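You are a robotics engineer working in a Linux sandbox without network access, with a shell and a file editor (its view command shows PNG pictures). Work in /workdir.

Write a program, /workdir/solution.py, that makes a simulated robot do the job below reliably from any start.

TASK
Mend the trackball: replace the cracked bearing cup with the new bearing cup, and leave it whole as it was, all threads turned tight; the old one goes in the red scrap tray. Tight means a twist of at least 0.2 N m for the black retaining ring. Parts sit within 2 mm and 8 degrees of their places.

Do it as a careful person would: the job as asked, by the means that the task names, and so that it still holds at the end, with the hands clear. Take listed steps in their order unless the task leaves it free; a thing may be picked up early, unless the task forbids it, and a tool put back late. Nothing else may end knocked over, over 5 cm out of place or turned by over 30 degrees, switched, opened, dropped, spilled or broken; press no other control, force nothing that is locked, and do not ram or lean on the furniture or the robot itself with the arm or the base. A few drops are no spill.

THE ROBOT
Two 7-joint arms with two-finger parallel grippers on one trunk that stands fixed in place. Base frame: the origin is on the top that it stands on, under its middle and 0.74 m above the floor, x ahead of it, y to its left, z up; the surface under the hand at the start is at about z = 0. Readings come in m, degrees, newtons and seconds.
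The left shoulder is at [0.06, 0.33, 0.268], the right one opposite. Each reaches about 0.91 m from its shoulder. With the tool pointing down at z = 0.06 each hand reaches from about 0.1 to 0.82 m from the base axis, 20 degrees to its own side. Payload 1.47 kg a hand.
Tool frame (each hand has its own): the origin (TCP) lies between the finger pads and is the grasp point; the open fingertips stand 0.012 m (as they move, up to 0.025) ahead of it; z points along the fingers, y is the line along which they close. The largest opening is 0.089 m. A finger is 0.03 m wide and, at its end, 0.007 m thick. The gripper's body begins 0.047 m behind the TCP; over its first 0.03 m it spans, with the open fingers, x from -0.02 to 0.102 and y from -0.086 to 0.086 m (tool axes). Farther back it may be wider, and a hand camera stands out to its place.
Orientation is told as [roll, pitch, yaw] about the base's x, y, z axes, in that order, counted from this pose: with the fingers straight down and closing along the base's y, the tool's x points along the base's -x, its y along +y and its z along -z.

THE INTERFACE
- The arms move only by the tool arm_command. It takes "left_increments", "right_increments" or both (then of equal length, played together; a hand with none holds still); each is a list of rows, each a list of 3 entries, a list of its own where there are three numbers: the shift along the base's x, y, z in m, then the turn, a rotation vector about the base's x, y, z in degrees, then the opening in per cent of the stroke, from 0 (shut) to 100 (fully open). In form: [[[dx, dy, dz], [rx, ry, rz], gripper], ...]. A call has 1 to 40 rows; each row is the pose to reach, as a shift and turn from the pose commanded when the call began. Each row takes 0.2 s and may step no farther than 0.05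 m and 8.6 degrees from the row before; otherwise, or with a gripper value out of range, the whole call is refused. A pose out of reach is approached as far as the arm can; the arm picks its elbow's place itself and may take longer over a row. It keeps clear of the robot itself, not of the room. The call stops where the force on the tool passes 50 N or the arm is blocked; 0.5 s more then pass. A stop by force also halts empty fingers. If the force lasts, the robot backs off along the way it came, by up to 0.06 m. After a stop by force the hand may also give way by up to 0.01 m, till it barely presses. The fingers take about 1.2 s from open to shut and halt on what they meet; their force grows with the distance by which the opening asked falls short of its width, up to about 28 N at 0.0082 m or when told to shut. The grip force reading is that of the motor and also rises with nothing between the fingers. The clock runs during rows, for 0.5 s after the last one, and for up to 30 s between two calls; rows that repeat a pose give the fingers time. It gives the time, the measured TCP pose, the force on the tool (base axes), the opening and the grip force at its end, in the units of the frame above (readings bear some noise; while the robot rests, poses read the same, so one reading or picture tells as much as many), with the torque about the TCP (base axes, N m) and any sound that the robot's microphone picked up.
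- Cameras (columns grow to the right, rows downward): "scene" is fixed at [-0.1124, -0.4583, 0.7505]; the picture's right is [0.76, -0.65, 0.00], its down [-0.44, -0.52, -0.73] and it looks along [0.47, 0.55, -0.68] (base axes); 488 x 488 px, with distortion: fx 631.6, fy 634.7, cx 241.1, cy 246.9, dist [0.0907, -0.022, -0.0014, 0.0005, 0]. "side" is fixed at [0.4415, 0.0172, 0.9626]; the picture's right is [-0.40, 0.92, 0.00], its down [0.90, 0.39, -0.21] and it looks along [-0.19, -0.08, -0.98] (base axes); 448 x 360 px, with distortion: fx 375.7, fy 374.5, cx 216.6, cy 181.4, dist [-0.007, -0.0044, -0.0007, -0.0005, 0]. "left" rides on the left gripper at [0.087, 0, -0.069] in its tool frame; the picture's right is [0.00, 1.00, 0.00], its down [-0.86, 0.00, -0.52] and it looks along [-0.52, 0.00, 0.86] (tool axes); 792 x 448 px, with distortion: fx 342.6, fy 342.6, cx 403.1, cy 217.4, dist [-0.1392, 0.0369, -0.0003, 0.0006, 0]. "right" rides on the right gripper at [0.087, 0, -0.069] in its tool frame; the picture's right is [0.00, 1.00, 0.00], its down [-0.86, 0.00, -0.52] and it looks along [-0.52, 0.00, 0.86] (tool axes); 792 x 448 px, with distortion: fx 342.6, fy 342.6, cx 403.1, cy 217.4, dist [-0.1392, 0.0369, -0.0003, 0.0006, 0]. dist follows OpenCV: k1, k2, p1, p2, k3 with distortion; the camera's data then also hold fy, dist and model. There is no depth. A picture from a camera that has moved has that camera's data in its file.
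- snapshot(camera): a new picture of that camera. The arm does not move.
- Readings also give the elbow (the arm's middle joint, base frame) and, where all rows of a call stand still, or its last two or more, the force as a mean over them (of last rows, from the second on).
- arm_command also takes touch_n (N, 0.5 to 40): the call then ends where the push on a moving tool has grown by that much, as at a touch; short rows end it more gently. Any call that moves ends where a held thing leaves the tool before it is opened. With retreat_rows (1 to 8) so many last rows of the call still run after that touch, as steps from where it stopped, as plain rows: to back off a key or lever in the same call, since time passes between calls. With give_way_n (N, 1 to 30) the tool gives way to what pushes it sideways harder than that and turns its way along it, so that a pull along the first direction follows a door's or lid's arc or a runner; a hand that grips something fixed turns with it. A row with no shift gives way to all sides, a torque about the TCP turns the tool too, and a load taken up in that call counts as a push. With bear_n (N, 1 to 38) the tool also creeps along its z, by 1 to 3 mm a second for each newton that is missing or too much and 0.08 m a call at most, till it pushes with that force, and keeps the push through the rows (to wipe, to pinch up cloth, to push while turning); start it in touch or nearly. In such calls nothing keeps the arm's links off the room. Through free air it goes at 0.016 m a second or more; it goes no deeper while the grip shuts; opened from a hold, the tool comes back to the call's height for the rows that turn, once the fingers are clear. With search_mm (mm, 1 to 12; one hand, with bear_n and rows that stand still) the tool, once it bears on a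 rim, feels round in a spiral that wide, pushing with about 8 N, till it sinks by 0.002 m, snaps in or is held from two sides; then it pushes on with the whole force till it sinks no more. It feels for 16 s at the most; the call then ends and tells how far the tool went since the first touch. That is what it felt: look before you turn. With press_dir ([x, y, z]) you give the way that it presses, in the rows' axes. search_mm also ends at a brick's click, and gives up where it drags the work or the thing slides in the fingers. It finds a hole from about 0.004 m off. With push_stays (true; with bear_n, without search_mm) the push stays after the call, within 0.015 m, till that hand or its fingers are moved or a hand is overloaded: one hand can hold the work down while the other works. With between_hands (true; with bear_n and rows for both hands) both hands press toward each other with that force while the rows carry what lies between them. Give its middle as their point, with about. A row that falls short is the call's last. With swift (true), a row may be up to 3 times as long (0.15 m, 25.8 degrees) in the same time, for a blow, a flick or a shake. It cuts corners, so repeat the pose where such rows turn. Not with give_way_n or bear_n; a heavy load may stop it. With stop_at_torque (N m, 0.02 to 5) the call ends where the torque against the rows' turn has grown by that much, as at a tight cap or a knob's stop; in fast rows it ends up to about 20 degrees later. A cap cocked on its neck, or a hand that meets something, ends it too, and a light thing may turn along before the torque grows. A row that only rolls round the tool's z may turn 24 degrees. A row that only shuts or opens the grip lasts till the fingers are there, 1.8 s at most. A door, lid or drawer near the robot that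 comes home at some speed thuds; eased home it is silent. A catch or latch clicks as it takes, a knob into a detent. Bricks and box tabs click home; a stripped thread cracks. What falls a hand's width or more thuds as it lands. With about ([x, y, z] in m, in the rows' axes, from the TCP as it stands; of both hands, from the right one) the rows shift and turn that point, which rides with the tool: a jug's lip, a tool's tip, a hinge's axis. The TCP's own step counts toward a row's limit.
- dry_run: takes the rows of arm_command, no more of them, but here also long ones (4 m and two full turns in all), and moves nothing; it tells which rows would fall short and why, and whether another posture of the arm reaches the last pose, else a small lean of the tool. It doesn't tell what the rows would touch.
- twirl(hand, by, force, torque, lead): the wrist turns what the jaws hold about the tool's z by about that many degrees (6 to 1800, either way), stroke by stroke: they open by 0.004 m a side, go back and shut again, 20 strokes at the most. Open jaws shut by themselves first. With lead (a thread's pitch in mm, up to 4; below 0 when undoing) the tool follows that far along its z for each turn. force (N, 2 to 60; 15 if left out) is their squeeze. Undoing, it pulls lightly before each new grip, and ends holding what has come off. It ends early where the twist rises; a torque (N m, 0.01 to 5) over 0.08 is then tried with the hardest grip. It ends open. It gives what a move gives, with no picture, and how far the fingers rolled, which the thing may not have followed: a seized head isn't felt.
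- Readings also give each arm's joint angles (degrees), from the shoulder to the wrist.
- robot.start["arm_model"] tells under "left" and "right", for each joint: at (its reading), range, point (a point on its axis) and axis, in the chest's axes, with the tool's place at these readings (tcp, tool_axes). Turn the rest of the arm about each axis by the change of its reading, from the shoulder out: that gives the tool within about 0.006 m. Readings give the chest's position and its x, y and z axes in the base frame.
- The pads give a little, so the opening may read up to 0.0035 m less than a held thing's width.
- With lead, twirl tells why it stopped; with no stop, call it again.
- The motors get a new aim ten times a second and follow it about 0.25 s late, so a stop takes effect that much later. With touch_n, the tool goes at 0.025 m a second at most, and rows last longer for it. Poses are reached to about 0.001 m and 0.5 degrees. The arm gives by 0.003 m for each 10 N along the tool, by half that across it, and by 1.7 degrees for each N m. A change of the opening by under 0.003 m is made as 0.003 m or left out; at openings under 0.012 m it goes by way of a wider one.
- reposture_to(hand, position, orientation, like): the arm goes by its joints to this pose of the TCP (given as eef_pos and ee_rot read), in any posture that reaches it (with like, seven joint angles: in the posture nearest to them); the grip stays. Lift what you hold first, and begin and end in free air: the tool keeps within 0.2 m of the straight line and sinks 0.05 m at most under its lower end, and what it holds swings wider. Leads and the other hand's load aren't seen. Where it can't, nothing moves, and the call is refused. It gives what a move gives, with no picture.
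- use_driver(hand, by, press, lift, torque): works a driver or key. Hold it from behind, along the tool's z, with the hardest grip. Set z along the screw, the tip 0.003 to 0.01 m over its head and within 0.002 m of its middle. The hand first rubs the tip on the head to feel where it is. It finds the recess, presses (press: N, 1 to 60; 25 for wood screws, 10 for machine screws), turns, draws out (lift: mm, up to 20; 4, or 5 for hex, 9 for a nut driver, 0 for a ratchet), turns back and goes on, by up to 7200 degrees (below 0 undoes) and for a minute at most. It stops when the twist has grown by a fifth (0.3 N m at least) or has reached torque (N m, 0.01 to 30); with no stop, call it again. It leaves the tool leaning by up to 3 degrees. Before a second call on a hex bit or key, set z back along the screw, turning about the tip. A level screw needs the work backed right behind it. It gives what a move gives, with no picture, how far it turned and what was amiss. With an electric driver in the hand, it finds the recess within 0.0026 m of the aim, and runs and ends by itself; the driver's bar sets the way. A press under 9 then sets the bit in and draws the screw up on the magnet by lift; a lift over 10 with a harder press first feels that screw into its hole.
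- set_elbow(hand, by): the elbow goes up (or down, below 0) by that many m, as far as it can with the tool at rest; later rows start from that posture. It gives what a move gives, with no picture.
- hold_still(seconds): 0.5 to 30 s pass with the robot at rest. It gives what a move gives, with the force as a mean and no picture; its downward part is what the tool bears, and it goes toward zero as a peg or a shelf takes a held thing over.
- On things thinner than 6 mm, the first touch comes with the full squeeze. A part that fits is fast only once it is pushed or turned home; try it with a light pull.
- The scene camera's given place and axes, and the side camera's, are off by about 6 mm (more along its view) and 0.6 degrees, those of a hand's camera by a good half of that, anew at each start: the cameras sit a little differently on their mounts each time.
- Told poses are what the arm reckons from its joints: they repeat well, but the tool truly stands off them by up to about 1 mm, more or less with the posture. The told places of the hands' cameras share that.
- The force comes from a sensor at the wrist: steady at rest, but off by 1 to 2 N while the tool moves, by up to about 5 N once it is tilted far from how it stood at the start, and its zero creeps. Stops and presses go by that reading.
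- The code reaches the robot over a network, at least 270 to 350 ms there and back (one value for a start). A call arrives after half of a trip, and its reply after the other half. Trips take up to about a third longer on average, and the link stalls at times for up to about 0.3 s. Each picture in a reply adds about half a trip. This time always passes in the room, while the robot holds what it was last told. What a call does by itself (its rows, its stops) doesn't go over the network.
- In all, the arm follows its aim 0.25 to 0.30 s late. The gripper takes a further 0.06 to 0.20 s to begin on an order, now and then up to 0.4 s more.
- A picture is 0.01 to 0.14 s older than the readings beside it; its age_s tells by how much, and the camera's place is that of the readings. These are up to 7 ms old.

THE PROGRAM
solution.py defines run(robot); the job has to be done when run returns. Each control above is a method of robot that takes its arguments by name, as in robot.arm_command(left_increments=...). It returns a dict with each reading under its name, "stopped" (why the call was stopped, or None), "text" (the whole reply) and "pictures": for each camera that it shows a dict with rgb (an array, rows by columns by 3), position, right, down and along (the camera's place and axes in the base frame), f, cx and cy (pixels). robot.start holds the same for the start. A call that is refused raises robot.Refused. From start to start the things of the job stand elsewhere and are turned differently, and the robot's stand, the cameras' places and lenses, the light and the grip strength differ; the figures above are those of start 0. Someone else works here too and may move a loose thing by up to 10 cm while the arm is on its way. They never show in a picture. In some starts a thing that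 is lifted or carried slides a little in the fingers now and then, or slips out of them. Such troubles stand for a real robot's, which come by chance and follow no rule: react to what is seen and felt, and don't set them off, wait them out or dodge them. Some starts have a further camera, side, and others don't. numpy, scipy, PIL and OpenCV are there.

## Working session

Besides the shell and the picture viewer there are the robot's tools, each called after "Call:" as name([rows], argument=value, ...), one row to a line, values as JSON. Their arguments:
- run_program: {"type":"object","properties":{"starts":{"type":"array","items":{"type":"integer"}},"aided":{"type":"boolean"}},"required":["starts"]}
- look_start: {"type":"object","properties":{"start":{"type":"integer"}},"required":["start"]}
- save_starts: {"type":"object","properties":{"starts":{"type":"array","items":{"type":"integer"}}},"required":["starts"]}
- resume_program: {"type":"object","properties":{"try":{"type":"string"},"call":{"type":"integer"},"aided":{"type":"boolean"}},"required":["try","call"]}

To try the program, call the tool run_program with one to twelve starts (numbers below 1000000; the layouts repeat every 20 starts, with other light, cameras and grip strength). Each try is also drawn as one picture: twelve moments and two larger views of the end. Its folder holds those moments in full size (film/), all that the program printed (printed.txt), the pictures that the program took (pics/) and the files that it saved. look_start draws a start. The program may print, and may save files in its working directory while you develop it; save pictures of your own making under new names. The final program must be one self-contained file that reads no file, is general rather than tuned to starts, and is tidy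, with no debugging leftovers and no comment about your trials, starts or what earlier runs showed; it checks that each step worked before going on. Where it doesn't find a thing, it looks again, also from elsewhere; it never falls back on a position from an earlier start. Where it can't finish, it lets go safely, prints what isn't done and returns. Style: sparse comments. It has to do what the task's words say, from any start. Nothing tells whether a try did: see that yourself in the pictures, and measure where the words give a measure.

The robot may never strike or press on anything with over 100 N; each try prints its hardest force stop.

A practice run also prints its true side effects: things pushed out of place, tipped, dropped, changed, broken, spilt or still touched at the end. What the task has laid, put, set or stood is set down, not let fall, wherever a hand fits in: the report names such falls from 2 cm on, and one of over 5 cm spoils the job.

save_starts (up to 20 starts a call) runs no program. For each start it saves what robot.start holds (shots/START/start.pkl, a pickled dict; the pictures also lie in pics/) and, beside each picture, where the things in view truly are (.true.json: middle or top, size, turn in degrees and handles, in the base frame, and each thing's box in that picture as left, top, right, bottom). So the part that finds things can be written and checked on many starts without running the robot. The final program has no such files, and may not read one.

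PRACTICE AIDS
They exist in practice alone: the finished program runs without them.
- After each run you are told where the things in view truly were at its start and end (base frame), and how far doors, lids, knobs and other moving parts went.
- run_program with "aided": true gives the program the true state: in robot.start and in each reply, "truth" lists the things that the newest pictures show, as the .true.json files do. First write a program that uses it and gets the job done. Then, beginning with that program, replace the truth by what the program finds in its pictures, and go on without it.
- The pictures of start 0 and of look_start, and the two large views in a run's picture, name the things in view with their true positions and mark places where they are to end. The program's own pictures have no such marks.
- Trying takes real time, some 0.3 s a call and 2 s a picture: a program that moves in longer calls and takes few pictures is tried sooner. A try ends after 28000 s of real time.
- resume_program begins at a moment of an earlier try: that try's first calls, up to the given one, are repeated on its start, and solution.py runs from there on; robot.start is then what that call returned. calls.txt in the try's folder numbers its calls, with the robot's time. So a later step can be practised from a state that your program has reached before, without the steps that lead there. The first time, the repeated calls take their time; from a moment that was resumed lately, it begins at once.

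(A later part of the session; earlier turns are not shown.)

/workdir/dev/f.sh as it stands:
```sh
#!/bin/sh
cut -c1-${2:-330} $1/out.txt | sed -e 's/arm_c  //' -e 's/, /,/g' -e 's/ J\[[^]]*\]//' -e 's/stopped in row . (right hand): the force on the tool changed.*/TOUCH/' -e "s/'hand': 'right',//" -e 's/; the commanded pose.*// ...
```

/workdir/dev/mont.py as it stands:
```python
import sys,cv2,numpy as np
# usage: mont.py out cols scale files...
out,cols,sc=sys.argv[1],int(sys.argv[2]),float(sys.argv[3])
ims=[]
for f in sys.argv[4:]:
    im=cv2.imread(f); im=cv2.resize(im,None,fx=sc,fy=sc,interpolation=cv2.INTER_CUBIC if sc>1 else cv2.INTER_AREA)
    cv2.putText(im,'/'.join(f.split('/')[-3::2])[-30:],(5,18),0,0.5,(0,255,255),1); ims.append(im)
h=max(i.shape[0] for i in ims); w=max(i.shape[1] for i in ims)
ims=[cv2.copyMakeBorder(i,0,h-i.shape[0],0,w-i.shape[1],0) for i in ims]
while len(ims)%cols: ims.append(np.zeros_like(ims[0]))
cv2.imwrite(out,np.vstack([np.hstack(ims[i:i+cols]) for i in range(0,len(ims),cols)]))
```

```bash
cd /workdir && sed -n 305,415p dev/core.py
```

```text
    def bearing(self, point):
        x, y = np.asarray(point[:2]) - SHOULDERS[self.side]
        return np.degrees(np.arctan2(y, x))

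    def shift(self, offset, turn=(0, 0, 0), step=0.04, rests=1, **options):
        """Move in a straight line; tells whether a touch that was asked for ended the move."""
        offset, turn = np.array(offset, float), np.array(turn, float)
        count = max(1, int(np.ceil(max(np.linalg.norm(offset) / step, np.linalg.norm(turn) / 8))))
        rows = [[(offset * k / count).tolist(), (turn * k / count).tolist(), 100 * (self.opening / STROKE)]
                for k in range(1, count + 1)]
        self.reply = self.robot.arm_command(**{f'{self.side}_increments': rows + rows[-1:] * rests}, **options)
        stopped = self.reply['stopped']
        # Each move ends with a scatter of its own, so the aim follows the readings only in part.
        miss = self.position - (self.aim + offset)
        self.aim = self.position - (0 if stopped or np.linalg.norm(miss) > 0.002 else 0.75 * miss)
        if 'out of reach' in self.reply['text']:
            raise Setback('a place is out of reach')
        if stopped and 'as much as was asked' not in stopped and 'it sank' not in stopped:
            raise Setback(stopped)
        return bool(stopped)

    def move(self, target, yaw=None, step=0.04):
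        yaw = self.yaw if yaw is None else yaw
        for legs in range(int(abs(yaw - self.yaw) // 150) + 1, 0, -1):
            wanted = Rotation.from_euler('z', self.yaw + (yaw - self.yaw) / legs, degrees=True)
            turn = wanted * Rotation.from_euler('xyz', self.read('ee_rot'), degrees=True).inv()
            self.shift((target - self.aim) / legs, turn.as_rotvec(degrees=True), step)

    def can_pass(self, points, yaw):
        rows = [[(point - self.position).tolist(), [0, 0, yaw - self.yaw], 100] for point in points]
        return 'every row is in reach' in self.robot.dry_run(**{f'{self.side}_increments': rows})['text']

    def go(self, choices, down_to=None, step=0.04):
        """Go to the first (place, yaw) that is in reach, straight or round a corner."""
        for target, yaw in choices:
            ways = [[target]]
            if abs(target[2] - self.position[2]) > 0.07:
                ways += [[at_height(self.position, target[2]), target], [at_height(target, self.position[2]), target]]
            for way in ways:
                if self.can_pass(way if down_to is None else way + [at_height(target, down_to)], yaw):
                    for point in way:
                        self.move(point, yaw, step)
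                    return
        raise Setback('a place is out of reach')

    def rise(self, z, step=0.025):
        if z > self.position[2] + 0.003:
            self.shift((z - self.aim[2]) * UP, step=step)

    def lower(self, z, touch):
        return self.shift((z - self.aim[2]) * UP, touch_n=touch)

    def grip(self, opening):
        self.opening = opening
        self.shift((0, 0, 0))

    def raise_elbow(self):
        if abs(self.read('joint angles')[2]) > 50:
            self.reply = self.robot.set_elbow(hand=self.side, by=0.15)
            self.aim = self.position

    def twirl(self, by, torque):
        """Turn what the fingers hold along a 2 mm thread; gives the angle and why it stopped."""
        self.reply = self.robot.twirl(hand=self.side, by=by, force=30, torque=torque, lead=np.sign(by) * 2.0)
        self.aim = self.position
        return abs(float(self.reply['fingers rolled'])), self.reply['stopped'] or ''


class Job:
    def __init__(self, robot):
        self.robot = robot
        self.arm = Arm(robot, 'right')
        self.mount, self.cast = np.zeros(6), np.zeros(3)
        self.seat = self.tray = self.rest = self.held = self.view = None
        self.places, self.spots = {}, []
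        self.old_beads = self.new_beads = None

    # Seeing

    def snapshot(self):
        self.view = View(self.robot.snapshot(camera='right')['pictures']['right'], self.mount, self.cast)
        return self.view

    def look(self, choices):
        self.arm.rise(TRAVEL)
        self.arm.go(choices)
        self.arm.raise_elbow()
        return self.snapshot()

    def look_at(self, point, height=TRAVEL, yaws=YAWS):
        return self.look((at_height(point, height) + turned([VIEW_LEAD, 0, 0], yaw), yaw) for yaw in yaws)

    def surveys(self):
        """Views of the board from high up, each from another place."""
        middle = 0.05 if self.seat is None else self.seat[1] - 0.04
        for spot in ((0.24, middle), (0.33, middle - 0.13), (0.33, min(middle + 0.16, 0.22)), (0.38, middle)):
            yield self.look((at_height(place, SURVEY_HEIGHT), 0) for place in (spot, (0.30, 0.05)))

    def inspect(self, part, near):
        """Look closely at where a part should be; gives its pose or None."""
        # The leaflet stands just beyond the board: go there only for a part that is really seen.
        aim = np.minimum(near, (self.seat[0] + 0.135, 1, 1))
        for _ in range(3):
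            pose = self.look_at(aim).locate(part, near)
            if pose is None:
                self.places.pop(part, None)
                return None
            if part is BALL and np.linalg.norm(pose.centre - at_height(self.seat, BALL.seated)) < 0.005:
                pose = pose._replace(centre=at_height(self.seat, BALL.seated))
            self.places[part] = near = pose.centre
            if apart(near, aim) < 0.01:
```

```bash
cd /workdir && for s in 53 56 57; do echo == $s; grep -n "INJECT\|!!!" runs/021_start$s/out.txt; ls runs/021_start$s runs/021_start$s/pics | head -60 | tr '\n' ' '; echo; done
```

```text
== 53
50:INJECT drop retaining ring 2 3
53:!!! Setback the retaining ring is not in the fingers as it should be
136:!!! Unfinished the ball is nowhere to be seen
runs/021_start53: calls.txt film film.png out.txt pics printed.txt solution.py  runs/021_start53/pics: 000_left.json 000_left.png 000_right.json 000_right.png 000_scene.json 000_scene.png 000_side.json 000_side.png 008_right.json 008_right.png 012_right.json 012_right.png 016_right.json 016_right.png 020_right.json 020_right.png 023_right.json 023_right.png 027_right.json 027_right.png 031_right.json 031_right.png 034_right.json 034_right.png 038_right.json 038_right.png 042_right.json 042_right.png 062_right.json 062_right.png 065_right.json 065_right.png 082_right.json 082_right.png 085_right.json 085_right.png 089_right.json 089_right.png 092_right.json 092_right.png 096_right.json 096_right.png 099_right.json 099_right.png 102_right.json 102_right.png 106_right.json 106_right.png 109_right.json 109_right.png 
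== 56
49:INJECT drop retaining ring 1 11
52:!!! Setback the retaining ring is not in the fingers as it should be
134:INJECT drop cracked cup 3 7
137:!!! Setback the cracked cup is not in the fingers as it should be
192:INJECT drop new cup 2 5
195:!!! Setback the new cup is not in the fingers as it should be
256:!!! Unfinished the new cup is nowhere to be seen
runs/021_start56: calls.txt film film.png out.txt pics printed.txt solution.py  runs/021_start56/pics: 000_left.json 000_left.png 000_right.json 000_right.png 000_scene.json 000_scene.png 000_side.json 000_side.png 008_right.json 008_right.png 012_right.json 012_right.png 016_right.json 016_right.png 020_right.json 020_right.png 023_right.json 023_right.png 027_right.json 027_right.png 031_right.json 031_right.png 034_right.json 034_right.png 038_right.json 038_right.png 042_right.json 042_right.png 060_right.json 060_right.png 065_right.json 065_right.png 068_right.json 068_right.png 089_right.json 089_right.png 094_right.json 094_right.png 105_right.json 105_right.png 111_right.json 111_right.png 114_right.json 114_right.png 117_right.json 117_right.png 132_right.json 132_right.png 135_right.json 135_right.png 
== 57
51:INJECT drop retaining ring 2 3
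54:!!! Setback the retaining ring is not in the fingers as it should be
109:!!! Unfinished the retaining ring is nowhere to be seen
runs/021_start57: calls.txt film film.png out.txt pics printed.txt solution.py  runs/021_start57/pics: 000_left.json 000_left.png 000_right.json 000_right.png 000_scene.json 000_scene.png 000_side.json 000_side.png 007_right.json 007_right.png 011_right.json 011_right.png 015_right.json 015_right.png 019_right.json 019_right.png 022_right.json 022_right.png 026_right.json 026_right.png 029_right.json 029_right.png 033_right.json 033_right.png 037_right.json 037_right.png 041_right.json 041_right.png 044_right.json 044_right.png 060_right.json 060_right.png 064_right.json 064_right.png 068_right.json 068_right.png 071_right.json 071_right.png 075_right.json 075_right.png 079_right.json 079_right.png 082_right.json 082_right.png 086_right.json 086_right.png 089_right.json 089_right.png 093_right.json 093_right.png 
```

```bash
cd /workdir && dev/f.sh runs/021_start53 260 | sed -n 36,140p
```

```text
  #33 t50.0 p[0.3297,0.0503,0.1004] r[0.0,0.1,0.1] F[-0.1,0.4,0.0] w0.0888 g0.1
  #34 SNAP
= locate retaining ring -> Pose([0.2948,0.05,0.043] tilt [-0.0,-0.0] q 0.82)
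= find retaining ring -> Pose([0.2948,0.05,0.043] tilt [-0.0,-0.0] q 0.82)
= bead_angle -> -53.37
> grasp retaining ring Pose([0.2948,0.05,0.043] tilt [-0.0,-0.0] q 0.82)
  #36 t52.5 p[0.2943,0.0496,0.0811] r[0.0,0.2,0.1] F[-0.1,0.1,-0.1] w0.07 g0.1
  #37 arm_c {'touch_n': 5} t54.6 p[0.2948,0.0502,0.0562] r[0.0,0.2,0.1] F[0.1,0.1,-0.3] w0.07 g0.0
  #38 t56.9 p[0.2949,0.0504,0.0563] r[0.1,0.2,0.1] F[-0.3,-0.2,0.0] w0.0584 g23.8
  #39 twirl {'by': -720,'force': 30,'torque': 1.0,'lead': np.float64(-2.0)} t102.6 p[0.2951,0.0502,0.0648] r[0.0,-0.3,39.9] F[-0.3,0.6,-0.3] w0.0584 g23.5 fingers rolled: -580.0 strokes: 4 stopped: it
> park
> set_down [0.3547,-0.0607,0.023]
  #40 t104.9 p[0.2944,0.0506,0.0976] r[0.0,-0.3,39.9] F[-0.2,0.3,-0.3] w0.0584 g23.1
  #42 t107.2 p[0.3207,0.002,0.0977] r[-0.2,0.2,0.1] F[-0.1,0.7,-0.5] w0.0584 g24.1
INJECT drop retaining ring 2 3
  #44 t109.4 p[0.3544,-0.0606,0.0778] r[0.2,0.0,0.2] F[-0.4,0.5,0.1] w0.0704 g0.1
  #45 t111.7 p[0.3544,-0.0604,0.0778] r[0.2,0.0,0.2] F[-0.3,0.4,0.1] w0.0 g19.3
!!! Setback the retaining ring is not in the fingers as it should be
> recover
  #46 t113.8 p[0.3544,-0.0604,0.0777] r[0.2,0.0,0.2] F[-0.4,0.3,0.1] w0.0504 g0.0
  #47 t115.1 p[0.3544,-0.0611,0.1004] r[0.2,0.0,0.2] F[0.0,0.3,-0.2] w0.0504 g0.1
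> take_ring_off
> find retaining ring
  #49 t116.7 p[0.3903,-0.0609,0.1] r[0.2,0.0,-0.1] F[-0.6,0.5,0.1] w0.05 g0.1
  #50 SNAP ball=([0.295,0.05,0.049],-89.0,0) ring=([0.348,-0.051,0.023],90.0,0) old=([0.295,0.05,0.035],-89.0,0) house=([0.295,0.05,0.024],-89.0,0)
= locate retaining ring -> Pose([0.348,-0.051,0.023] tilt [-0.0,-0.0] q 0.92)
  #52 t119.1 p[0.3831,-0.0509,0.0999] r[0.2,0.0,-0.1] F[0.0,0.3,0.2] w0.05 g0.1
  #53 SNAP
= locate retaining ring -> Pose([0.3481,-0.051,0.023] tilt [0.0,-0.0] q 0.93)
= find retaining ring -> Pose([0.3481,-0.051,0.023] tilt [0.0,-0.0] q 0.93)
= bead_angle -> 55.11
> grasp retaining ring Pose([0.3481,-0.051,0.023] tilt [0.0,-0.0] q 0.93)
  #55 t122.3 p[0.3476,-0.0509,0.0607] r[-0.4,0.0,-29.8] F[-0.2,0.3,-0.1] w0.07 g0.1
  #56 arm_c {'touch_n': 5} t124.3 p[0.3476,-0.0511,0.0362] r[-0.4,0.1,-29.8] F[-0.2,0.5,0.1] w0.07 g0.1
  #57 t126.6 p[0.3478,-0.0509,0.0366] r[-0.3,0.1,-29.8] F[-0.1,0.8,0.4] w0.0584 g23.5
> park
> set_down [0.2707,0.2033,0.023]
  #58 t128.7 p[0.3484,-0.051,0.0781] r[-0.3,0.0,-29.8] F[0.1,0.6,-0.3] w0.0584 g23.8
  #60 t131.8 p[0.2705,0.2037,0.0783] r[-0.1,-0.2,0.1] F[-0.3,0.5,0.1] w0.0584 g22.9
  #61 t133.3 p[0.2705,0.2033,0.0539] r[0.0,-0.2,0.1] F[-0.1,0.3,-0.3] w0.0584 g23.2 heard: thud
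  #62 arm_c {'touch_n': 3} t135.2 p[0.271,0.2027,0.0367] r[-0.1,-0.2,0.1] F[-0.3,0.6,0.5] w0.0584 g23.8 TOUCH
= set_down -> 0.0007
  #63 t136.9 p[0.2701,0.2028,0.0365] r[-0.1,-0.2,0.1] F[-0.2,0.4,-0.2] w0.0704 g0.0
  #64 t138.5 p[0.2705,0.2036,0.1] r[0.0,-0.2,0.1] F[0.2,0.5,-0.3] w0.0704 g0.1
  #66 t140.3 p[0.3061,0.2038,0.0999] r[-0.1,0.3,-0.2] F[-0.5,0.6,-0.3] w0.0704 g0.1
  #67 SNAP ball=([-0.277,0.13,-0.723],141.0,106) ring=([0.271,0.202,0.023],120.0,0)
= locate retaining ring -> Pose([0.2705,0.2026,0.023] tilt [0.0,-0.0] q 0.90)
= park -> Pose([0.2705,0.2026,0.023] tilt [0.0,-0.0] q 0.90)
> take_ball_out
> find ball
  #69 t143.4 p[0.3294,0.05,0.0999] r[0.1,0.0,0.0] F[-0.2,0.8,0.0] w0.0704 g0.1
  #70 SNAP
= locate ball -> None
  #72 t146.5 p[0.2395,0.0103,0.2904] r[0.2,-0.1,0.0] F[0.1,0.5,0.0] w0.0704 g0.1
  #73 SNAP
= tray -> [[0.2375,-0.0815,0.014],[0.0875,0.1121],80.54]
= search [Pose([0.2027,-0.0457,0.027] tilt [0.0,0.0] q 0.53),Pose([0.1927,-0.1057,0.017] tilt [0.0,0.0] q 0.49),Pose([0.2807,-0.0577,0.027] tilt [0.0,0.0] q 0.48)]
  #75 t150.1 p[0.2369,-0.0458,0.1] r[0.0,0.1,0.0] F[0.2,0.9,-0.1] w0.0704 g0.0
  #76 SNAP
= locate ball -> None
= search [Pose([0.2027,-0.0457,0.027] tilt [0.0,-23.0] q 0.53),Pose([0.1927,-0.1057,0.017] tilt [0.0,-23.0] q 0.49),Pose([0.2807,-0.0577,0.027] tilt [0.0,-23.0] q 0.48)]
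  #78 t154.5 p[0.238,-0.0454,0.1] r[0.0,0.1,0.0] F[-0.4,0.8,0.2] w0.0704 g0.0
  #79 SNAP
= locate ball -> None
  #81 t157.0 p[0.2272,-0.1053,0.0996] r[0.1,0.1,-0.1] F[0.0,0.6,0.1] w0.0704 g0.1
  #82 SNAP
= locate ball -> None
  #84 t160.2 p[0.3307,-0.1199,0.2901] r[-0.1,-0.4,0.0] F[-0.5,0.7,-0.2] w0.0704 g0.0
  #85 SNAP
= tray -> None
= search [Pose([0.2727,-0.1157,0.027] tilt [0.0,0.0] q 0.47),Pose([0.2847,-0.0577,0.017] tilt [0.0,0.0] q 0.44),Pose([0.2467,-0.1117,0.017] tilt [0.0,0.0] q 0.29)]
= search [Pose([0.2727,-0.1157,0.027] tilt [0.0,-23.0] q 0.47),Pose([0.2847,-0.0577,0.017] tilt [0.0,-23.0] q 0.44),Pose([0.2467,-0.1117,0.017] tilt [0.0,-23.0] q 0.29)]
  #87 t166.0 p[0.3077,-0.1154,0.1001] r[-0.4,0.0,0.0] F[0.0,0.6,-0.4] w0.0704 g0.1
  #88 SNAP
= locate ball -> None
  #90 t168.5 p[0.3196,-0.0574,0.0997] r[0.1,0.0,-0.1] F[-0.1,0.4,-0.4] w0.0704 g0.1
  #91 SNAP
= locate ball -> None
  #93 t172.2 p[0.3297,0.1707,0.29] r[0.2,0.0,0.4] F[-0.5,0.5,0.2] w0.0704 g0.1
  #94 SNAP
= tray -> None
= search [Pose([0.2787,-0.0437,0.047] tilt [0.0,0.0] q 0.55),Pose([0.2727,-0.1117,0.027] tilt [0.0,0.0] q 0.45),Pose([0.2707,-0.0937,0.047] tilt [0.0,0.0] q 0.44)]
  #96 t176.3 p[0.3139,-0.0443,0.0999] r[0.0,0.2,-0.2] F[0.0,0.7,-0.1] w0.0704 g0.1
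  #97 SNAP
= locate ball -> None
= search [Pose([0.2787,-0.0437,0.047] tilt [0.0,-23.0] q 0.55),Pose([0.2727,-0.1117,0.027] tilt [0.0,-23.0] q 0.45),Pose([0.2707,-0.0937,0.047] tilt [0.0,-23.0] q 0.44)]
  #99 t181.0 p[0.3136,-0.0439,0.1002] r[0.0,0.2,-0.1] F[0.1,0.6,0.1] w0.0704 g0.0
  #100 SNAP
= locate ball -> None
  #102 t183.5 p[0.3075,-0.1118,0.0999] r[0.0,-0.3,-0.2] F[-0.1,0.9,0.0] w0.0704 g0.0
  #103 SNAP
= locate ball -> None
  #105 t186.9 p[0.3804,0.0105,0.29] r[0.1,0.0,0.4] F[-0.1,0.7,-0.2] w0.0704 g0.2
  #106 SNAP
= tray -> None
= search [Pose([0.2827,-0.0617,0.017] tilt [0.0,0.0] q 0.45)]
= search [Pose([0.2827,-0.0617,0.017] tilt [0.0,-23.0] q 0.45)]
  #108 t192.7 p[0.3177,-0.0614,0.1002] r[-0.1,0.2,-0.2] F[-0.1,0.3,-0.4] w0.0704 g0.1
  #109 SNAP
= locate ball -> None
!!! Unfinished the ball is nowhere to be seen
> recover
  #110 t194.9 p[0.3179,-0.0613,0.1004] r[0.0,0.2,-0.2] F[0.0,0.5,-0.5] w0.0784 g0.0
  #112 t197.1 p[0.3002,-0.0003,0.2208] r[-0.4,-0.1,0.3] F[0.2,0.4,-0.2] w0.0784 g0.2
```

View /workdir/runs/021_start53/film.png

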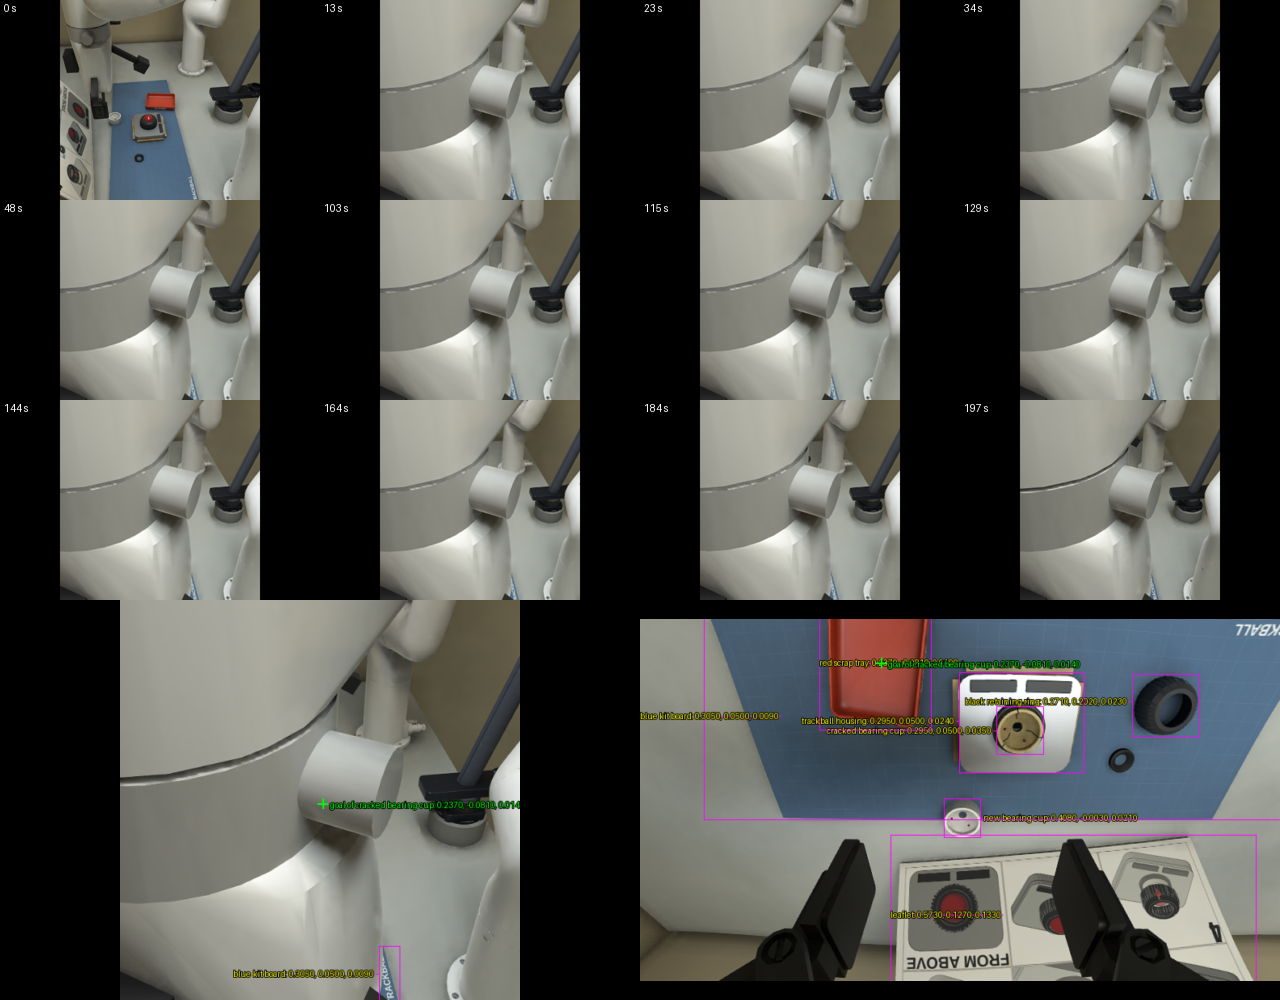

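```bash
cd /workdir && dev/f.sh runs/021_start57 240 | sed -n 44,80p; echo; dev/f.sh runs/021_start56 240 | sed -n 186,215p; python3 dev/mont.py v/d1.png 2 1.0 runs/021_start57/pics/060_right.png runs/021_start57/pics/064_right.png; ls runs/021_start56/pics | tail -22 | tr '\n' ' '
```

```text
  #38 t54.2 p[0.2948,0.0003,0.0812] r[0.0,-0.1,-0.1] F[0.0,-0.1,-0.2] w0.0701 g0.1
  #39 arm_c {'touch_n': 5} t56.3 p[0.2953,0.0004,0.0563] r[-0.1,0.0,-0.1] F[-0.1,-0.3,0.0] w0.0701 g0.1
  #40 t58.2 p[0.2952,0.0005,0.0567] r[-0.1,0.0,-0.1] F[0.0,-0.3,0.4] w0.0583 g27.0
  #41 twirl {'by': -720,'force': 30,'torque': 1.0,'lead': np.float64(-2.0)} t104.1 p[0.2952,0.0,0.0659] r[0.8,0.1,19.9] F[0.1,-0.3,-0.3] w0.0583 g27.7 fingers rolled: -560.0 strokes: 4
> park
> set_down [0.3365,-0.1137,0.023]
  #42 t106.2 p[0.2953,-0.0001,0.0983] r[0.8,0.1,19.9] F[0.1,-0.3,-0.4] w0.0583 g27.3
INJECT drop retaining ring 2 3
  #44 t108.4 p[0.3132,-0.0516,0.0979] r[0.1,0.1,0.1] F[0.0,-0.1,-0.3] w0.0704 g0.0
  #45 t110.7 p[0.3133,-0.0514,0.0978] r[0.1,0.1,0.2] F[0.0,-0.2,-0.1] w0.0 g20.7
!!! Setback the retaining ring is not in the fingers as it should be
> recover
  #46 t112.8 p[0.3133,-0.0515,0.0978] r[0.1,0.1,0.2] F[-0.1,-0.2,-0.2] w0.0499 g0.1
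> take_ring_off
> find retaining ring
  #48 t114.4 p[0.3489,-0.0512,0.1] r[-0.1,-0.2,0.2] F[0.0,-0.1,-0.2] w0.0499 g0.0
  #49 SNAP ring=([0.307,-0.068,0.036],93.0,32)
= locate retaining ring -> None
  #51 t118.9 p[0.2397,-0.0397,0.2896] r[0.0,0.1,0.1] F[0.2,-0.4,0.0] w0.0499 g0.0
  #52 SNAP
= tray -> [[0.2495,-0.2047,0.014],[0.086,0.114],0]
= search [Pose([0.3025,0.0023,0.013] tilt [0.0,0.0] q 0.50),Pose([0.3025,-0.0737,0.043] tilt [0.0,0.0] q 0.38),Pose([0.2605,-0.0357,0.043] tilt [0.0,0.0] q 0.32)]
= search [Pose([0.3025,0.0023,0.023] tilt [-23.0,0.0] q 0.49),Pose([0.3025,-0.0677,0.043] tilt [0.0,-23.0] q 0.48),Pose([0.2805,-0.0017,0.043] tilt [23.0,-0.0] q 0.38)]
  #54 t125.4 p[0.3373,0.0026,0.0996] r[0.1,0.1,-0.3] F[0.2,-0.2,-0.1] w0.0499 g0.1
  #55 SNAP
= locate retaining ring -> None
  #57 t129.0 p[0.3374,-0.0678,0.0998] r[0.0,0.1,-0.3] F[0.1,-0.1,-0.2] w0.0499 g0.0
  #58 SNAP
= locate retaining ring -> None
  #60 t133.3 p[0.3303,-0.1704,0.2896] r[0.0,-0.1,0.2] F[0.3,-0.1,-0.3] w0.0499 g0.1
  #61 SNAP
= tray -> None
= search [Pose([0.3045,-0.0737,0.043] tilt [0.0,0.0] q 0.50),Pose([0.5105,-0.1657,0.043] tilt [0.0,0.0] q 0.23)]
= search [Pose([0.3045,-0.0697,0.043] tilt [0.0,-23.0] q 0.63),Pose([0.2965,-0.0017,0.013] tilt [0.0,23.0] q 0.37),Pose([0.5145,-0.0577,0.043] tilt [0.0,23.0] q 0.25)]
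  #63 t138.9 p[0.3393,-0.0697,0.0997] r[0.0,0.0,0.3] F[0.2,-0.3,-0.2] w0.0499 g0.1
  #64 SNAP
= locate retaining ring -> None

  #145 t260.6 p[0.3529,0.0243,0.0734] r[0.1,0.1,0.3] F[0.0,-0.3,-0.6] w0.0501 g0.1
  #146 arm_c {'touch_n': 5} t262.7 p[0.3534,0.025,0.0476] r[0.1,0.1,0.3] F[-0.4,-0.3,0.1] w0.0501 g0.0
  #147 t264.4 p[0.3534,0.025,0.0479] r[0.1,0.1,0.3] F[-0.5,-0.4,0.5] w0.0412 g27.4
> press_home 0 [-11.59,108.4]
> set_down [0.2451,0.0994,0.0345] [-11.59,108.4]
  #148 t266.1 p[0.3533,0.0246,0.0903] r[0.2,0.1,0.2] F[-0.2,0.0,-0.1] w0.0412 g28.3
INJECT drop new cup 2 5
  #150 t268.8 p[0.2453,0.0991,0.0895] r[-0.4,0.0,-11.5] F[0.0,-0.2,-0.4] w0.0543 g0.0
  #151 t271.1 p[0.2454,0.0991,0.0895] r[-0.4,0.0,-11.5] F[0.0,0.1,-0.4] w0.0 g23.0
!!! Setback the new cup is not in the fingers as it should be
> recover
  #152 t273.2 p[0.2454,0.0991,0.0894] r[-0.4,0.0,-11.5] F[-0.2,-0.1,-0.4] w0.0501 g0.1
  #153 t274.5 p[0.2447,0.0992,0.1008] r[-0.3,0.0,-11.5] F[-0.1,-0.7,-0.2] w0.0501 g0.0
> fit_new_cup
  #155 t276.3 p[0.2802,0.0995,0.1004] r[0.1,0.1,-0.1] F[-0.4,-0.3,-0.7] w0.0501 g0.1
  #156 SNAP new=([0.315,0.064,0.031],90.0,90)
> find new cup
  #158 t278.4 p[0.2801,0.0995,0.1004] r[0.1,0.1,-0.1] F[-0.4,-0.4,-0.7] w0.0501 g0.0
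  #159 SNAP
= locate new cup -> None
  #161 t284.4 p[0.2396,0.0592,0.2899] r[-0.1,-0.2,-0.1] F[0.1,-0.3,-0.3] w0.0501 g0.2
  #162 SNAP
= tray -> [[0.201,-0.1058,0.014],[0.114,0.084],90]
= search [Pose([0.211,0.0572,0.0105] tilt [0.0,0.0] q 0.34),Pose([0.211,0.0952,0.0105] tilt [0.0,0.0] q 0.33),Pose([0.457,-0.1008,0.0105] tilt [0.0,0.0] q 0.32)]
= search [Pose([0.433,-0.0908,0.0405] tilt [-23.0,0.0] q 0.40),Pose([0.457,-0.1008,0.0105] tilt [-23.0,0.0] q 0.38),Pose([0.211,0.0592,0.0105] tilt [0.0,23.0] q 0.37)]
  #164 t303.8 p[0.4147,-0.0912,0.0997] r[-0.2,-0.1,-0.2] F[-0.1,-0.5,0.1] w0.0501 g0.1
  #165 SNAP
= locate new cup -> None
  #167 t309.5 p[0.4152,-0.1004,0.1001] r[0.3,-0.1,0.4] F[0.0,-0.3,-0.3] w0.0501 g0.0
  #168 SNAP
198_right.json 198_right.png 202_right.json 202_right.png 205_right.json 205_right.png 209_right.json 209_right.png 212_right.json 212_right.png 216_right.json 216_right.png 219_right.json 219_right.png 222_right.json 222_right.png 226_right.json 226_right.png 229_right.json 229_right.png 232_right.json 232_right.png 
```

```bash
cd /workdir && dev/f.sh runs/021_start54 300 | grep -n "INJECT\|!!!\|twirl\|SNAP .*=\|locate retain\|> " | head -90
```

```text
5:> take_stock
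7:  #7 SNAP new=([0.39,0.106,0.021],145.0,0) ball=([0.295,0.1,0.049],-90.0,0) ring=([0.295,0.1,0.043],-90.0,0) house=([0.295,0.1,0.024],-90.0,0) board=([0.305,0.1,0.009],-90.0,0) tray=([0.25,-0.105,0.019],-90.0,0)
10:  #10 SNAP old=([0.295,0.1,0.035],-90.0,0)
16:= locate retaining ring -> Pose([0.2958,0.0997,0.043] tilt [-0.0,0.0] q 0.80)
19:= tray -> [[0.2508,-0.1053,0.014],[0.114,0.086],90]
25:> find new cup
28:= tray -> [[0.2508,-0.1053,0.014],[0.114,0.086],90]
32:= locate new cup -> Pose([0.3906,0.1057,0.0205] tilt [-0.0,-0.0] q 0.87)
33:= find new cup -> Pose([0.3906,0.1057,0.0205] tilt [-0.0,-0.0] q 0.87)
34:> take_ring_off
35:> find retaining ring
38:= locate retaining ring -> Pose([0.2954,0.0997,0.043] tilt [-0.0,0.0] q 0.85)
39:= find retaining ring -> Pose([0.2954,0.0997,0.043] tilt [-0.0,0.0] q 0.85)
40:= bead_angle -> -59.29
41:> grasp retaining ring Pose([0.2954,0.0997,0.043] tilt [-0.0,0.0] q 0.85)
45:  #39 twirl {'by': -720,'force': 30,'torque': 1.0,'lead': np.float64(-2.0)} t100.5 p[0.2947,0.1,0.0654] r[-1.0,0.1,80.1] F[-0.2,0.0,0.0] w0.0585 g21.5 fingers rolled: -620.0 strokes: 4 stopped: it has come off its thread and is still held
46:> park
47:> set_down [0.3378,-0.0143,0.023]
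49:INJECT drop retaining ring 2 11
52:!!! Setback the retaining ring is not in the fingers as it should be
53:> recover
55:> take_ring_off
56:> find retaining ring
59:  #48 SNAP ball=([0.295,0.1,0.049],-89.0,0) ring=([0.295,0.1,0.047],152.0,0) old=([0.295,0.1,0.035],-89.0,0) house=([0.295,0.1,0.024],-89.0,0)
60:= locate retaining ring -> None
63:= tray -> [[0.2518,-0.1053,0.014],[0.084,0.114],0]
67:= locate retaining ring -> Pose([0.2954,0.0994,0.0461] tilt [-0.0,-0.0] q 0.82)
68:= find retaining ring -> Pose([0.2954,0.0994,0.0461] tilt [-0.0,-0.0] q 0.82)
69:= bead_angle -> -31.87
70:> grasp retaining ring Pose([0.2954,0.0994,0.0461] tilt [-0.0,-0.0] q 0.82)
74:  #59 twirl {'by': -720,'force': 30,'torque': 1.0,'lead': np.float64(-2.0)} t206.4 p[0.294,0.098,0.0903] r[-0.3,-0.1,15.6] F[0.2,0.2,0.9] w0.0 g15.7 fingers rolled: -630.0 strokes: 6 stopped: the grip shut on nothing
75:  #60 twirl {'by': -720,'force': 30,'torque': 1.0,'lead': np.float64(-2.0)} t208.7 p[0.294,0.098,0.0903] r[-0.3,-0.1,15.6] F[0.1,0.1,0.6] w0.0 g16.0 fingers rolled: 0.0 strokes: 0 stopped: the jaws are shut,and hold nothing
76:  #61 twirl {'by': -720,'force': 30,'torque': 1.5,'lead': np.float64(-2.0)} t211.1 p[0.294,0.098,0.0903] r[-0.3,0.0,15.6] F[0.1,0.1,0.6] w0.0 g15.1 fingers rolled: 0.0 strokes: 0 stopped: the jaws are shut,and hold nothing
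77:!!! Setback the ring does not come off
78:> recover
81:> take_ring_off
82:> find retaining ring
85:  #67 SNAP new=([0.389,0.106,0.021],146.0,0) ball=([0.294,0.099,0.049],-107.0,21) ring=([0.294,0.1,0.047],154.0,0) old=([0.294,0.099,0.035],-91.0,0) house=([0.294,0.1,0.024],-89.0,0) tray=([0.25,-0.106,0.019],-90.0,0)
86:= locate retaining ring -> Pose([0.2954,0.0992,0.0461] tilt [-0.0,-0.0] q 0.78)
87:= find retaining ring -> Pose([0.2954,0.0992,0.0461] tilt [-0.0,-0.0] q 0.78)
88:= bead_angle -> -36.93
89:> grasp retaining ring Pose([0.2954,0.0992,0.0461] tilt [-0.0,-0.0] q 0.78)
93:  #72 twirl {'by': -720,'force': 30,'torque': 1.0,'lead': np.float64(-2.0)} t278.4 p[0.2939,0.0992,0.0899] r[-0.7,-1.5,79.3] F[0.8,-1.1,10.4] w0.0 g16.4 fingers rolled: -620.0 strokes: 4 stopped: the grip shut on nothing
94:  #73 twirl {'by': -720,'force': 30,'torque': 1.0,'lead': np.float64(-2.0)} t280.5 p[0.2924,0.097,0.0902] r[-0.4,-1.2,79.1] F[-0.2,0.1,1.1] w0.0 g17.7 fingers rolled: 0.0 strokes: 0 stopped: the grip shut on nothing
95:  #74 twirl {'by': -720,'force': 30,'torque': 1.5,'lead': np.float64(-2.0)} t282.9 p[0.2924,0.097,0.0902] r[-0.4,-1.2,79.1] F[-0.2,0.0,1.0] w0.0 g18.1 fingers rolled: 0.0 strokes: 0 stopped: the jaws are shut,and hold nothing
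96:!!! Setback the ring does not come off
97:> recover
100:> take_ring_off
101:> find retaining ring
103:  #79 SNAP ball=([0.294,0.099,0.049],-115.0,12) ring=([0.295,0.099,0.047],154.0,0) old=([0.294,0.099,0.035],-93.0,0) house=([0.295,0.099,0.024],-89.0,0) board=([0.305,0.099,0.009],-90.0,0) tray=([0.251,-0.106,0.019],-90.0,0)
104:= locate retaining ring -> Pose([0.2954,0.0986,0.0461] tilt [-0.0,-0.0] q 0.81)
105:= find retaining ring -> Pose([0.2954,0.0986,0.0461] tilt [-0.0,-0.0] q 0.81)
106:= bead_angle -> -39.04
107:> grasp retaining ring Pose([0.2954,0.0986,0.0461] tilt [-0.0,-0.0] q 0.81)
111:  #84 twirl {'by': -720,'force': 30,'torque': 1.0,'lead': np.float64(-2.0)} t350.2 p[0.2932,0.098,0.0898] r[-0.9,-0.8,79.0] F[0.9,-1.4,10.3] w0.0 g16.6 fingers rolled: -620.0 strokes: 4 stopped: the grip shut on nothing
112:  #85 twirl {'by': -720,'force': 30,'torque': 1.0,'lead': np.float64(-2.0)} t352.6 p[0.2924,0.0962,0.0903] r[-0.6,-0.4,78.8] F[0.0,-0.4,1.5] w0.0 g18.4 fingers rolled: 0.0 strokes: 0 stopped: the grip shut on nothing
113:  #86 twirl {'by': -720,'force': 30,'torque': 1.5,'lead': np.float64(-2.0)} t355.0 p[0.2924,0.0963,0.0903] r[-0.6,-0.4,78.8] F[-0.2,-0.3,1.5] w0.0 g17.8 fingers rolled: 0.0 strokes: 0 stopped: the jaws are shut,and hold nothing
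114:!!! Setback the ring does not come off
115:> recover
118:> take_ring_off
119:> find retaining ring
121:  #91 SNAP new=([0.389,0.105,0.021],146.0,0) ball=([0.294,0.099,0.049],-122.0,8) old=([0.294,0.099,0.035],-95.0,0) tray=([0.251,-0.107,0.019],-90.0,0)
122:= locate retaining ring -> Pose([0.2953,0.0983,0.0461] tilt [-0.0,-0.0] q 0.76)
123:= find retaining ring -> Pose([0.2953,0.0983,0.0461] tilt [-0.0,-0.0] q 0.76)
124:= bead_angle -> -39.35
125:> grasp retaining ring Pose([0.2953,0.0983,0.0461] tilt [-0.0,-0.0] q 0.76)
129:  #96 twirl {'by': -720,'force': 30,'torque': 1.0,'lead': np.float64(-2.0)} t436.1 p[0.2953,0.0968,0.0905] r[0.4,0.0,18.8] F[-0.3,-0.5,1.2] w0.0 g18.0 fingers rolled: -567.0 strokes: 4 stopped: the grip shut on nothing
130:  #97 twirl {'by': -720,'force': 30,'torque': 1.0,'lead': np.float64(-2.0)} t438.5 p[0.2953,0.0968,0.0905] r[0.4,0.0,18.8] F[-0.4,-0.3,1.3] w0.0 g17.8 fingers rolled: 0.0 strokes: 0 stopped: the jaws are shut,and hold nothing
131:  #98 twirl {'by': -720,'force': 30,'torque': 1.5,'lead': np.float64(-2.0)} t440.8 p[0.2953,0.0968,0.0905] r[0.4,0.0,18.8] F[-0.2,-0.3,1.1] w0.0 g17.9 fingers rolled: 0.0 strokes: 0 stopped: the jaws are shut,and hold nothing
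132:!!! Setback the ring does not come off
133:> recover
136:> take_ring_off
137:> find retaining ring
139:  #103 SNAP new=([0.39,0.105,0.021],146.0,0) ball=([0.295,0.098,0.049],-130.0,16) ring=([0.295,0.098,0.047],154.0,0) old=([0.295,0.098,0.035],-96.0,0) house=([0.295,0.098,0.024],-89.0,0) board=([0.305,0.098,0.009],-89.0,0) tray=([0.252,-0.108,0.019],-89.0,0)
140:= locate retaining ring -> Pose([0.2955,0.0973,0.0461] tilt [-0.0,-0.0] q 0.75)
141:= find retaining ring -> Pose([0.2955,0.0973,0.0461] tilt [-0.0,-0.0] q 0.75)
142:= bead_angle -> -35.74
143:> grasp retaining ring Pose([0.2955,0.0973,0.0461] tilt [-0.0,-0.0] q 0.75)
147:  #108 twirl {'by': -720,'force': 30,'torque': 1.0,'lead': np.float64(-2.0)} t519.5 p[0.2944,0.0965,0.0904] r[0.0,-0.2,-1.8] F[-0.1,-0.4,1.4] w0.0 g16.0 fingers rolled: -567.0 strokes: 4 stopped: the grip shut on nothing
148:  #109 twirl {'by': -720,'force': 30,'torque': 1.0,'lead': np.float64(-2.0)} t560.9 p[0.2946,0.0973,0.0907] r[0.3,0.2,-102.0] F[-0.1,-0.5,0.6] w0.0127 g0.0 fingers rolled: -59.0 strokes: 4 stopped: it turns too hard,or the strokes slip,at a
149:  #110 twirl {'by': -720,'force': 30,'torque': 1.5,'lead': np.float64(-2.0)} t617.8 p[0.293,0.0968,0.0904] r[0.7,0.0,-81.5] F[-0.1,-0.6,1.6] w0.0 g18.1 fingers rolled: -363.0 strokes: 6 stopped: the grip shut on nothing
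150:!!! Setback the ring does not come off
151:> recover
154:> take_ring_off
155:> find retaining ring
158:  #116 SNAP new=([0.389,0.104,0.021],146.0,0) ball=([0.294,0.097,0.049],-123.0,54) ring=([0.295,0.097,0.047],153.0,0) old=([0.294,0.097,0.035],-97.0,0) house=([0.295,0.097,0.024],-89.0,0) board=([0.305,0.097,0.009],-89.0,0) tray=([0.252,-0.109,0.019],-89.0,0)
159:= locate retaining ring -> Pose([0.2957,0.0964,0.0461] tilt [-0.0,-0.0] q 0.77)
160:= find retaining ring -> Pose([0.2957,0.0964,0.0461] tilt [-0.0,-0.0] q 0.77)
161:= bead_angle -> -45
162:> grasp retaining ring Pose([0.2957,0.0964,0.0461] tilt [-0.0,-0.0] q 0.77)
```

```bash
cd /workdir && n=$(grep -n "does not go home" runs/020_start49/out.txt | head -1 | cut -d: -f1); dev/f.sh runs/020_start49 300 | sed -n "$((n-14)),$((n+22))p"; grep -h "fingers rolled" runs/020_start49/out.txt | sed 's/.*fingers rolled/rolled/' | cut -c1-250
```

```text
> grasp retaining ring Pose([0.2649,0.205,0.0196] tilt [0.0,-0.0] q 0.87)
  #136 t228.2 p[0.265,0.2042,0.0575] r[0.2,0.1,-0.4] F[0.4,-1.4,-0.5] w0.0699 g0.2
  #137 arm_c {'touch_n': 5} t230.3 p[0.2645,0.2046,0.0324] r[0.3,0.1,-0.4] F[-0.1,-0.5,-0.1] w0.0699 g0.1
  #138 t232.2 p[0.2645,0.2048,0.0329] r[0.3,0.1,-0.4] F[0.1,-0.6,0.0] w0.0584 g26.0
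> press_home 0.0038
> set_down [0.2951,0.0496,0.043] [0,-30,30]
  #139 t234.1 p[0.2646,0.2046,0.0775] r[0.3,0.1,-0.4] F[0.3,-0.7,-0.5] w0.0584 g25.4
  #141 t236.4 p[0.284,0.1039,0.0978] r[0.0,0.0,0.2] F[0.3,-0.3,-0.3] w0.0584 g25.5
  #143 t238.3 p[0.2947,0.0494,0.0979] r[0.0,-0.1,0.2] F[0.3,-0.5,-0.5] w0.0584 g25.7
  #144 t239.8 p[0.2948,0.0494,0.0738] r[0.0,-0.1,0.2] F[0.3,-0.5,-0.4] w0.0584 g26.1
  #145 arm_c {'touch_n': 3} t241.3 p[0.2948,0.0495,0.0672] r[0.0,0.0,0.2] F[0.3,-0.6,-0.6] w0.0584 g25.1 TOUCH
= set_down -> 0.0112
  #146 arm_c {'bear_n': 8,'search_mm': 3} t253.6 p[0.2896,0.0491,0.0553] r[0.6,-0.8,-0.7] F[0.3,-0.3,0.0] w0.0584 g25.8 the right tool went since the first touch: [-0.0055,-0.0012,-0.0062] stopped in row 3 (right hand): it sank and bears again,or is held f
  #147 arm_c {'bear_n': 6} t255.5 p[0.2896,0.0492,0.0553] r[0.6,-0.8,-0.7] F[-1.1,-2.5,5.0] w0.0584 g25.3
!!! Setback the retaining ring does not go home
> recover
> park
> set_down [0.2713,0.2055,0.023]
  #148 t257.9 p[0.2887,0.0492,0.0964] r[0.6,-0.7,-0.7] F[0.2,-0.6,-0.5] w0.0584 g25.4
  #150 t259.7 p[0.2872,0.1039,0.0965] r[-0.1,-0.1,-0.2] F[0.1,-0.6,-0.5] w0.0584 g25.5
  #152 t262.0 p[0.2712,0.2059,0.0769] r[0.1,-0.1,0.2] F[0.3,-0.7,-0.4] w0.0584 g25.8
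  #153 t263.5 p[0.2712,0.2049,0.0527] r[0.0,-0.1,0.2] F[0.1,-0.4,-0.3] w0.0584 g25.7
  #154 arm_c {'touch_n': 3} t265.6 p[0.2718,0.2051,0.0316] r[0.0,-0.1,0.2] F[-0.1,-1.2,0.6] w0.0584 g25.7 TOUCH
= set_down -> -0.0044
  #155 t267.2 p[0.2719,0.2052,0.0316] r[0.0,-0.1,0.2] F[0.2,-0.6,-0.2] w0.0705 g0.1
  #156 t268.9 p[0.2711,0.2056,0.0998] r[0.0,0.3,0.2] F[0.0,-0.5,-0.2] w0.0705 g0.0
  #158 t270.5 p[0.3063,0.2055,0.1003] r[0.1,-0.1,0.2] F[0.2,-0.4,-0.1] w0.0705 g0.1
  #159 SNAP new=([0.296,0.05,0.041],-88.0,6) ball=([0.297,0.051,0.056],-90.0,43) ring=([0.276,0.206,0.023],87.0,0) house=([0.295,0.049,0.03],-90.0,6)
= locate retaining ring -> Pose([0.2769,0.205,0.023] tilt [0.0,0.0] q 0.81)
= park -> Pose([0.2769,0.205,0.023] tilt [0.0,0.0] q 0.81)
> screw_ring_on
> find retaining ring
  #161 t273.2 p[0.3112,0.205,0.1003] r[0.2,-0.2,-0.3] F[-0.3,-0.5,-0.4] w0.0705 g0.1
  #162 SNAP
= locate retaining ring -> Pose([0.277,0.2048,0.023] tilt [0.0,-0.0] q 0.88)
= find retaining ring -> Pose([0.277,0.2048,0.023] tilt [0.0,-0.0] q 0.88)
= bead_angle -> 0
rolled: -570.0 strokes: 4 stopped: it has come off its thread and is still held
rolled: 538.0 strokes: 5 stopped: the twist at the wrist rose to the torque asked for
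```

```bash
cd /workdir && cat dev/t_loc.py | head -60; cat runs/021_start57/calls.txt | sed -n 40,66p | cut -c1-150
```

```text
import sys,json,cv2,numpy as np,time
sys.path.insert(0,'/workdir/dev')
import core
from core import *
def pic(f):
    p=json.load(open(f[:-4]+'.json')); p={k:(np.array(v) if isinstance(v,list) else v) for k,v in p.items()}
    p['rgb']=cv2.imread(f)[:,:,::-1].copy(); return p
if __name__=='__main__':
    v0=View(pic('runs/019_start30/pics/007_right.png'),np.zeros(6),np.zeros(3)); cast=np.median(v0.colours,(0,1))*(0,1,1)
    m=np.array([-0.0021, 0.0003, 0.0027, -0.0029, 0.0066, 0.0004])
    for n in (143,148,156):
        v=View(pic(f'runs/019_start30/pics/{n}_right.png'),m,cast); t=time.time()
        near=np.array([0.245,0.2,0.0345])
        print(n,v.locate(NEW_CUP,near),time.time()-t)
        f=v.search(CUP_ARCS,WHITE,near,0.04,0.0015); print('  level',f[:2])
        f=v.search(CUP_ARCS,WHITE,near,0.04,0.0015,[0.0105,0.0205,0.0245,0.0405,0.0345],TILTS); print('  tilt',f[:2])
        p=v.refine(CUP_ARCS,f[0],0.005,0.2); print('  ',p,v.tinted(WHITE,p.centre,p.axis), np.round(np.nanmedian(v.at(v.outline(WHITE.arc,p.centre,p.axis,20)[0]),0),3))
40 58.2 s arm_command
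41 104.1 s twirl
42 106.2 s arm_command
43 106.5 s dry_run
44 108.4 s arm_command
45 110.7 s arm_command
46 112.8 s arm_command
47 113.2 s dry_run
48 114.4 s arm_command
49 114.8 s snapshot
50 116.6 s dry_run
51 118.9 s arm_command
52 119.3 s snapshot
53 123.2 s dry_run
54 125.4 s arm_command
55 125.8 s snapshot
56 127.5 s dry_run
57 129.0 s arm_command
58 129.4 s snapshot
59 131.1 s dry_run
60 133.3 s arm_command
61 133.7 s snapshot
62 136.7 s dry_run
63 138.9 s arm_command
64 139.3 s snapshot
65 140.9 s dry_run
66 142.3 s arm_command
```

```bash
cd /workdir && grep -n snapshot runs/021_start57/calls.txt | cut -d: -f2 | awk '{printf $1" "}'; echo; ls runs/021_start57/pics/*_right.png | sed 's/.*pics.//;s/_right.png//' | tr '\n' ' '; echo; grep -n snapshot runs/021_start56/calls.txt | cut -d: -f2 | awk '{printf $1" "}'; echo; ls runs/021_start56/pics/*_right.png | sed 's/.*pics.//;s/_right.png//' | tr '\n' ' '; grep "= mount" runs/021_start5[67]/out.txt; python3 dev/mont.py v/d1.png 2 1.0 runs/021_start57/pics/060_right.png runs/021_start57/pics/071_right.png runs/021_start56/pics/198_right.png runs/021_start56/pics/202_right.png
```

```text
6 9 12 15 18 21 24 27 30 33 36 49 52 55 58 61 64 67 70 73 76 79 82 85 88 
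000 007 011 015 019 022 026 029 033 037 041 044 060 064 068 071 075 079 082 086 089 093 096 100 103 107 
7 10 13 16 19 22 25 28 31 34 48 52 55 73 77 87 92 95 98 111 114 117 120 134 137 140 143 156 159 162 165 168 171 174 177 180 183 186 189 192 195 198 201 
000 008 012 016 020 023 027 031 034 038 042 060 065 068 089 094 105 111 114 117 132 135 139 142 157 161 164 167 181 184 188 192 195 198 202 205 209 212 216 219 222 226 229 232 runs/021_start56/out.txt:= mount [-0.0002, 0.0006, -0.0004, 0.0019, 0.0043, 0.0004] [0.96, 0.82, 0.85]
runs/021_start57/out.txt:= mount [0.0009, -0.0021, -0.0048, 0.0023, 0.0002, 0.0] [0.99, 0.83, 0.87]
```

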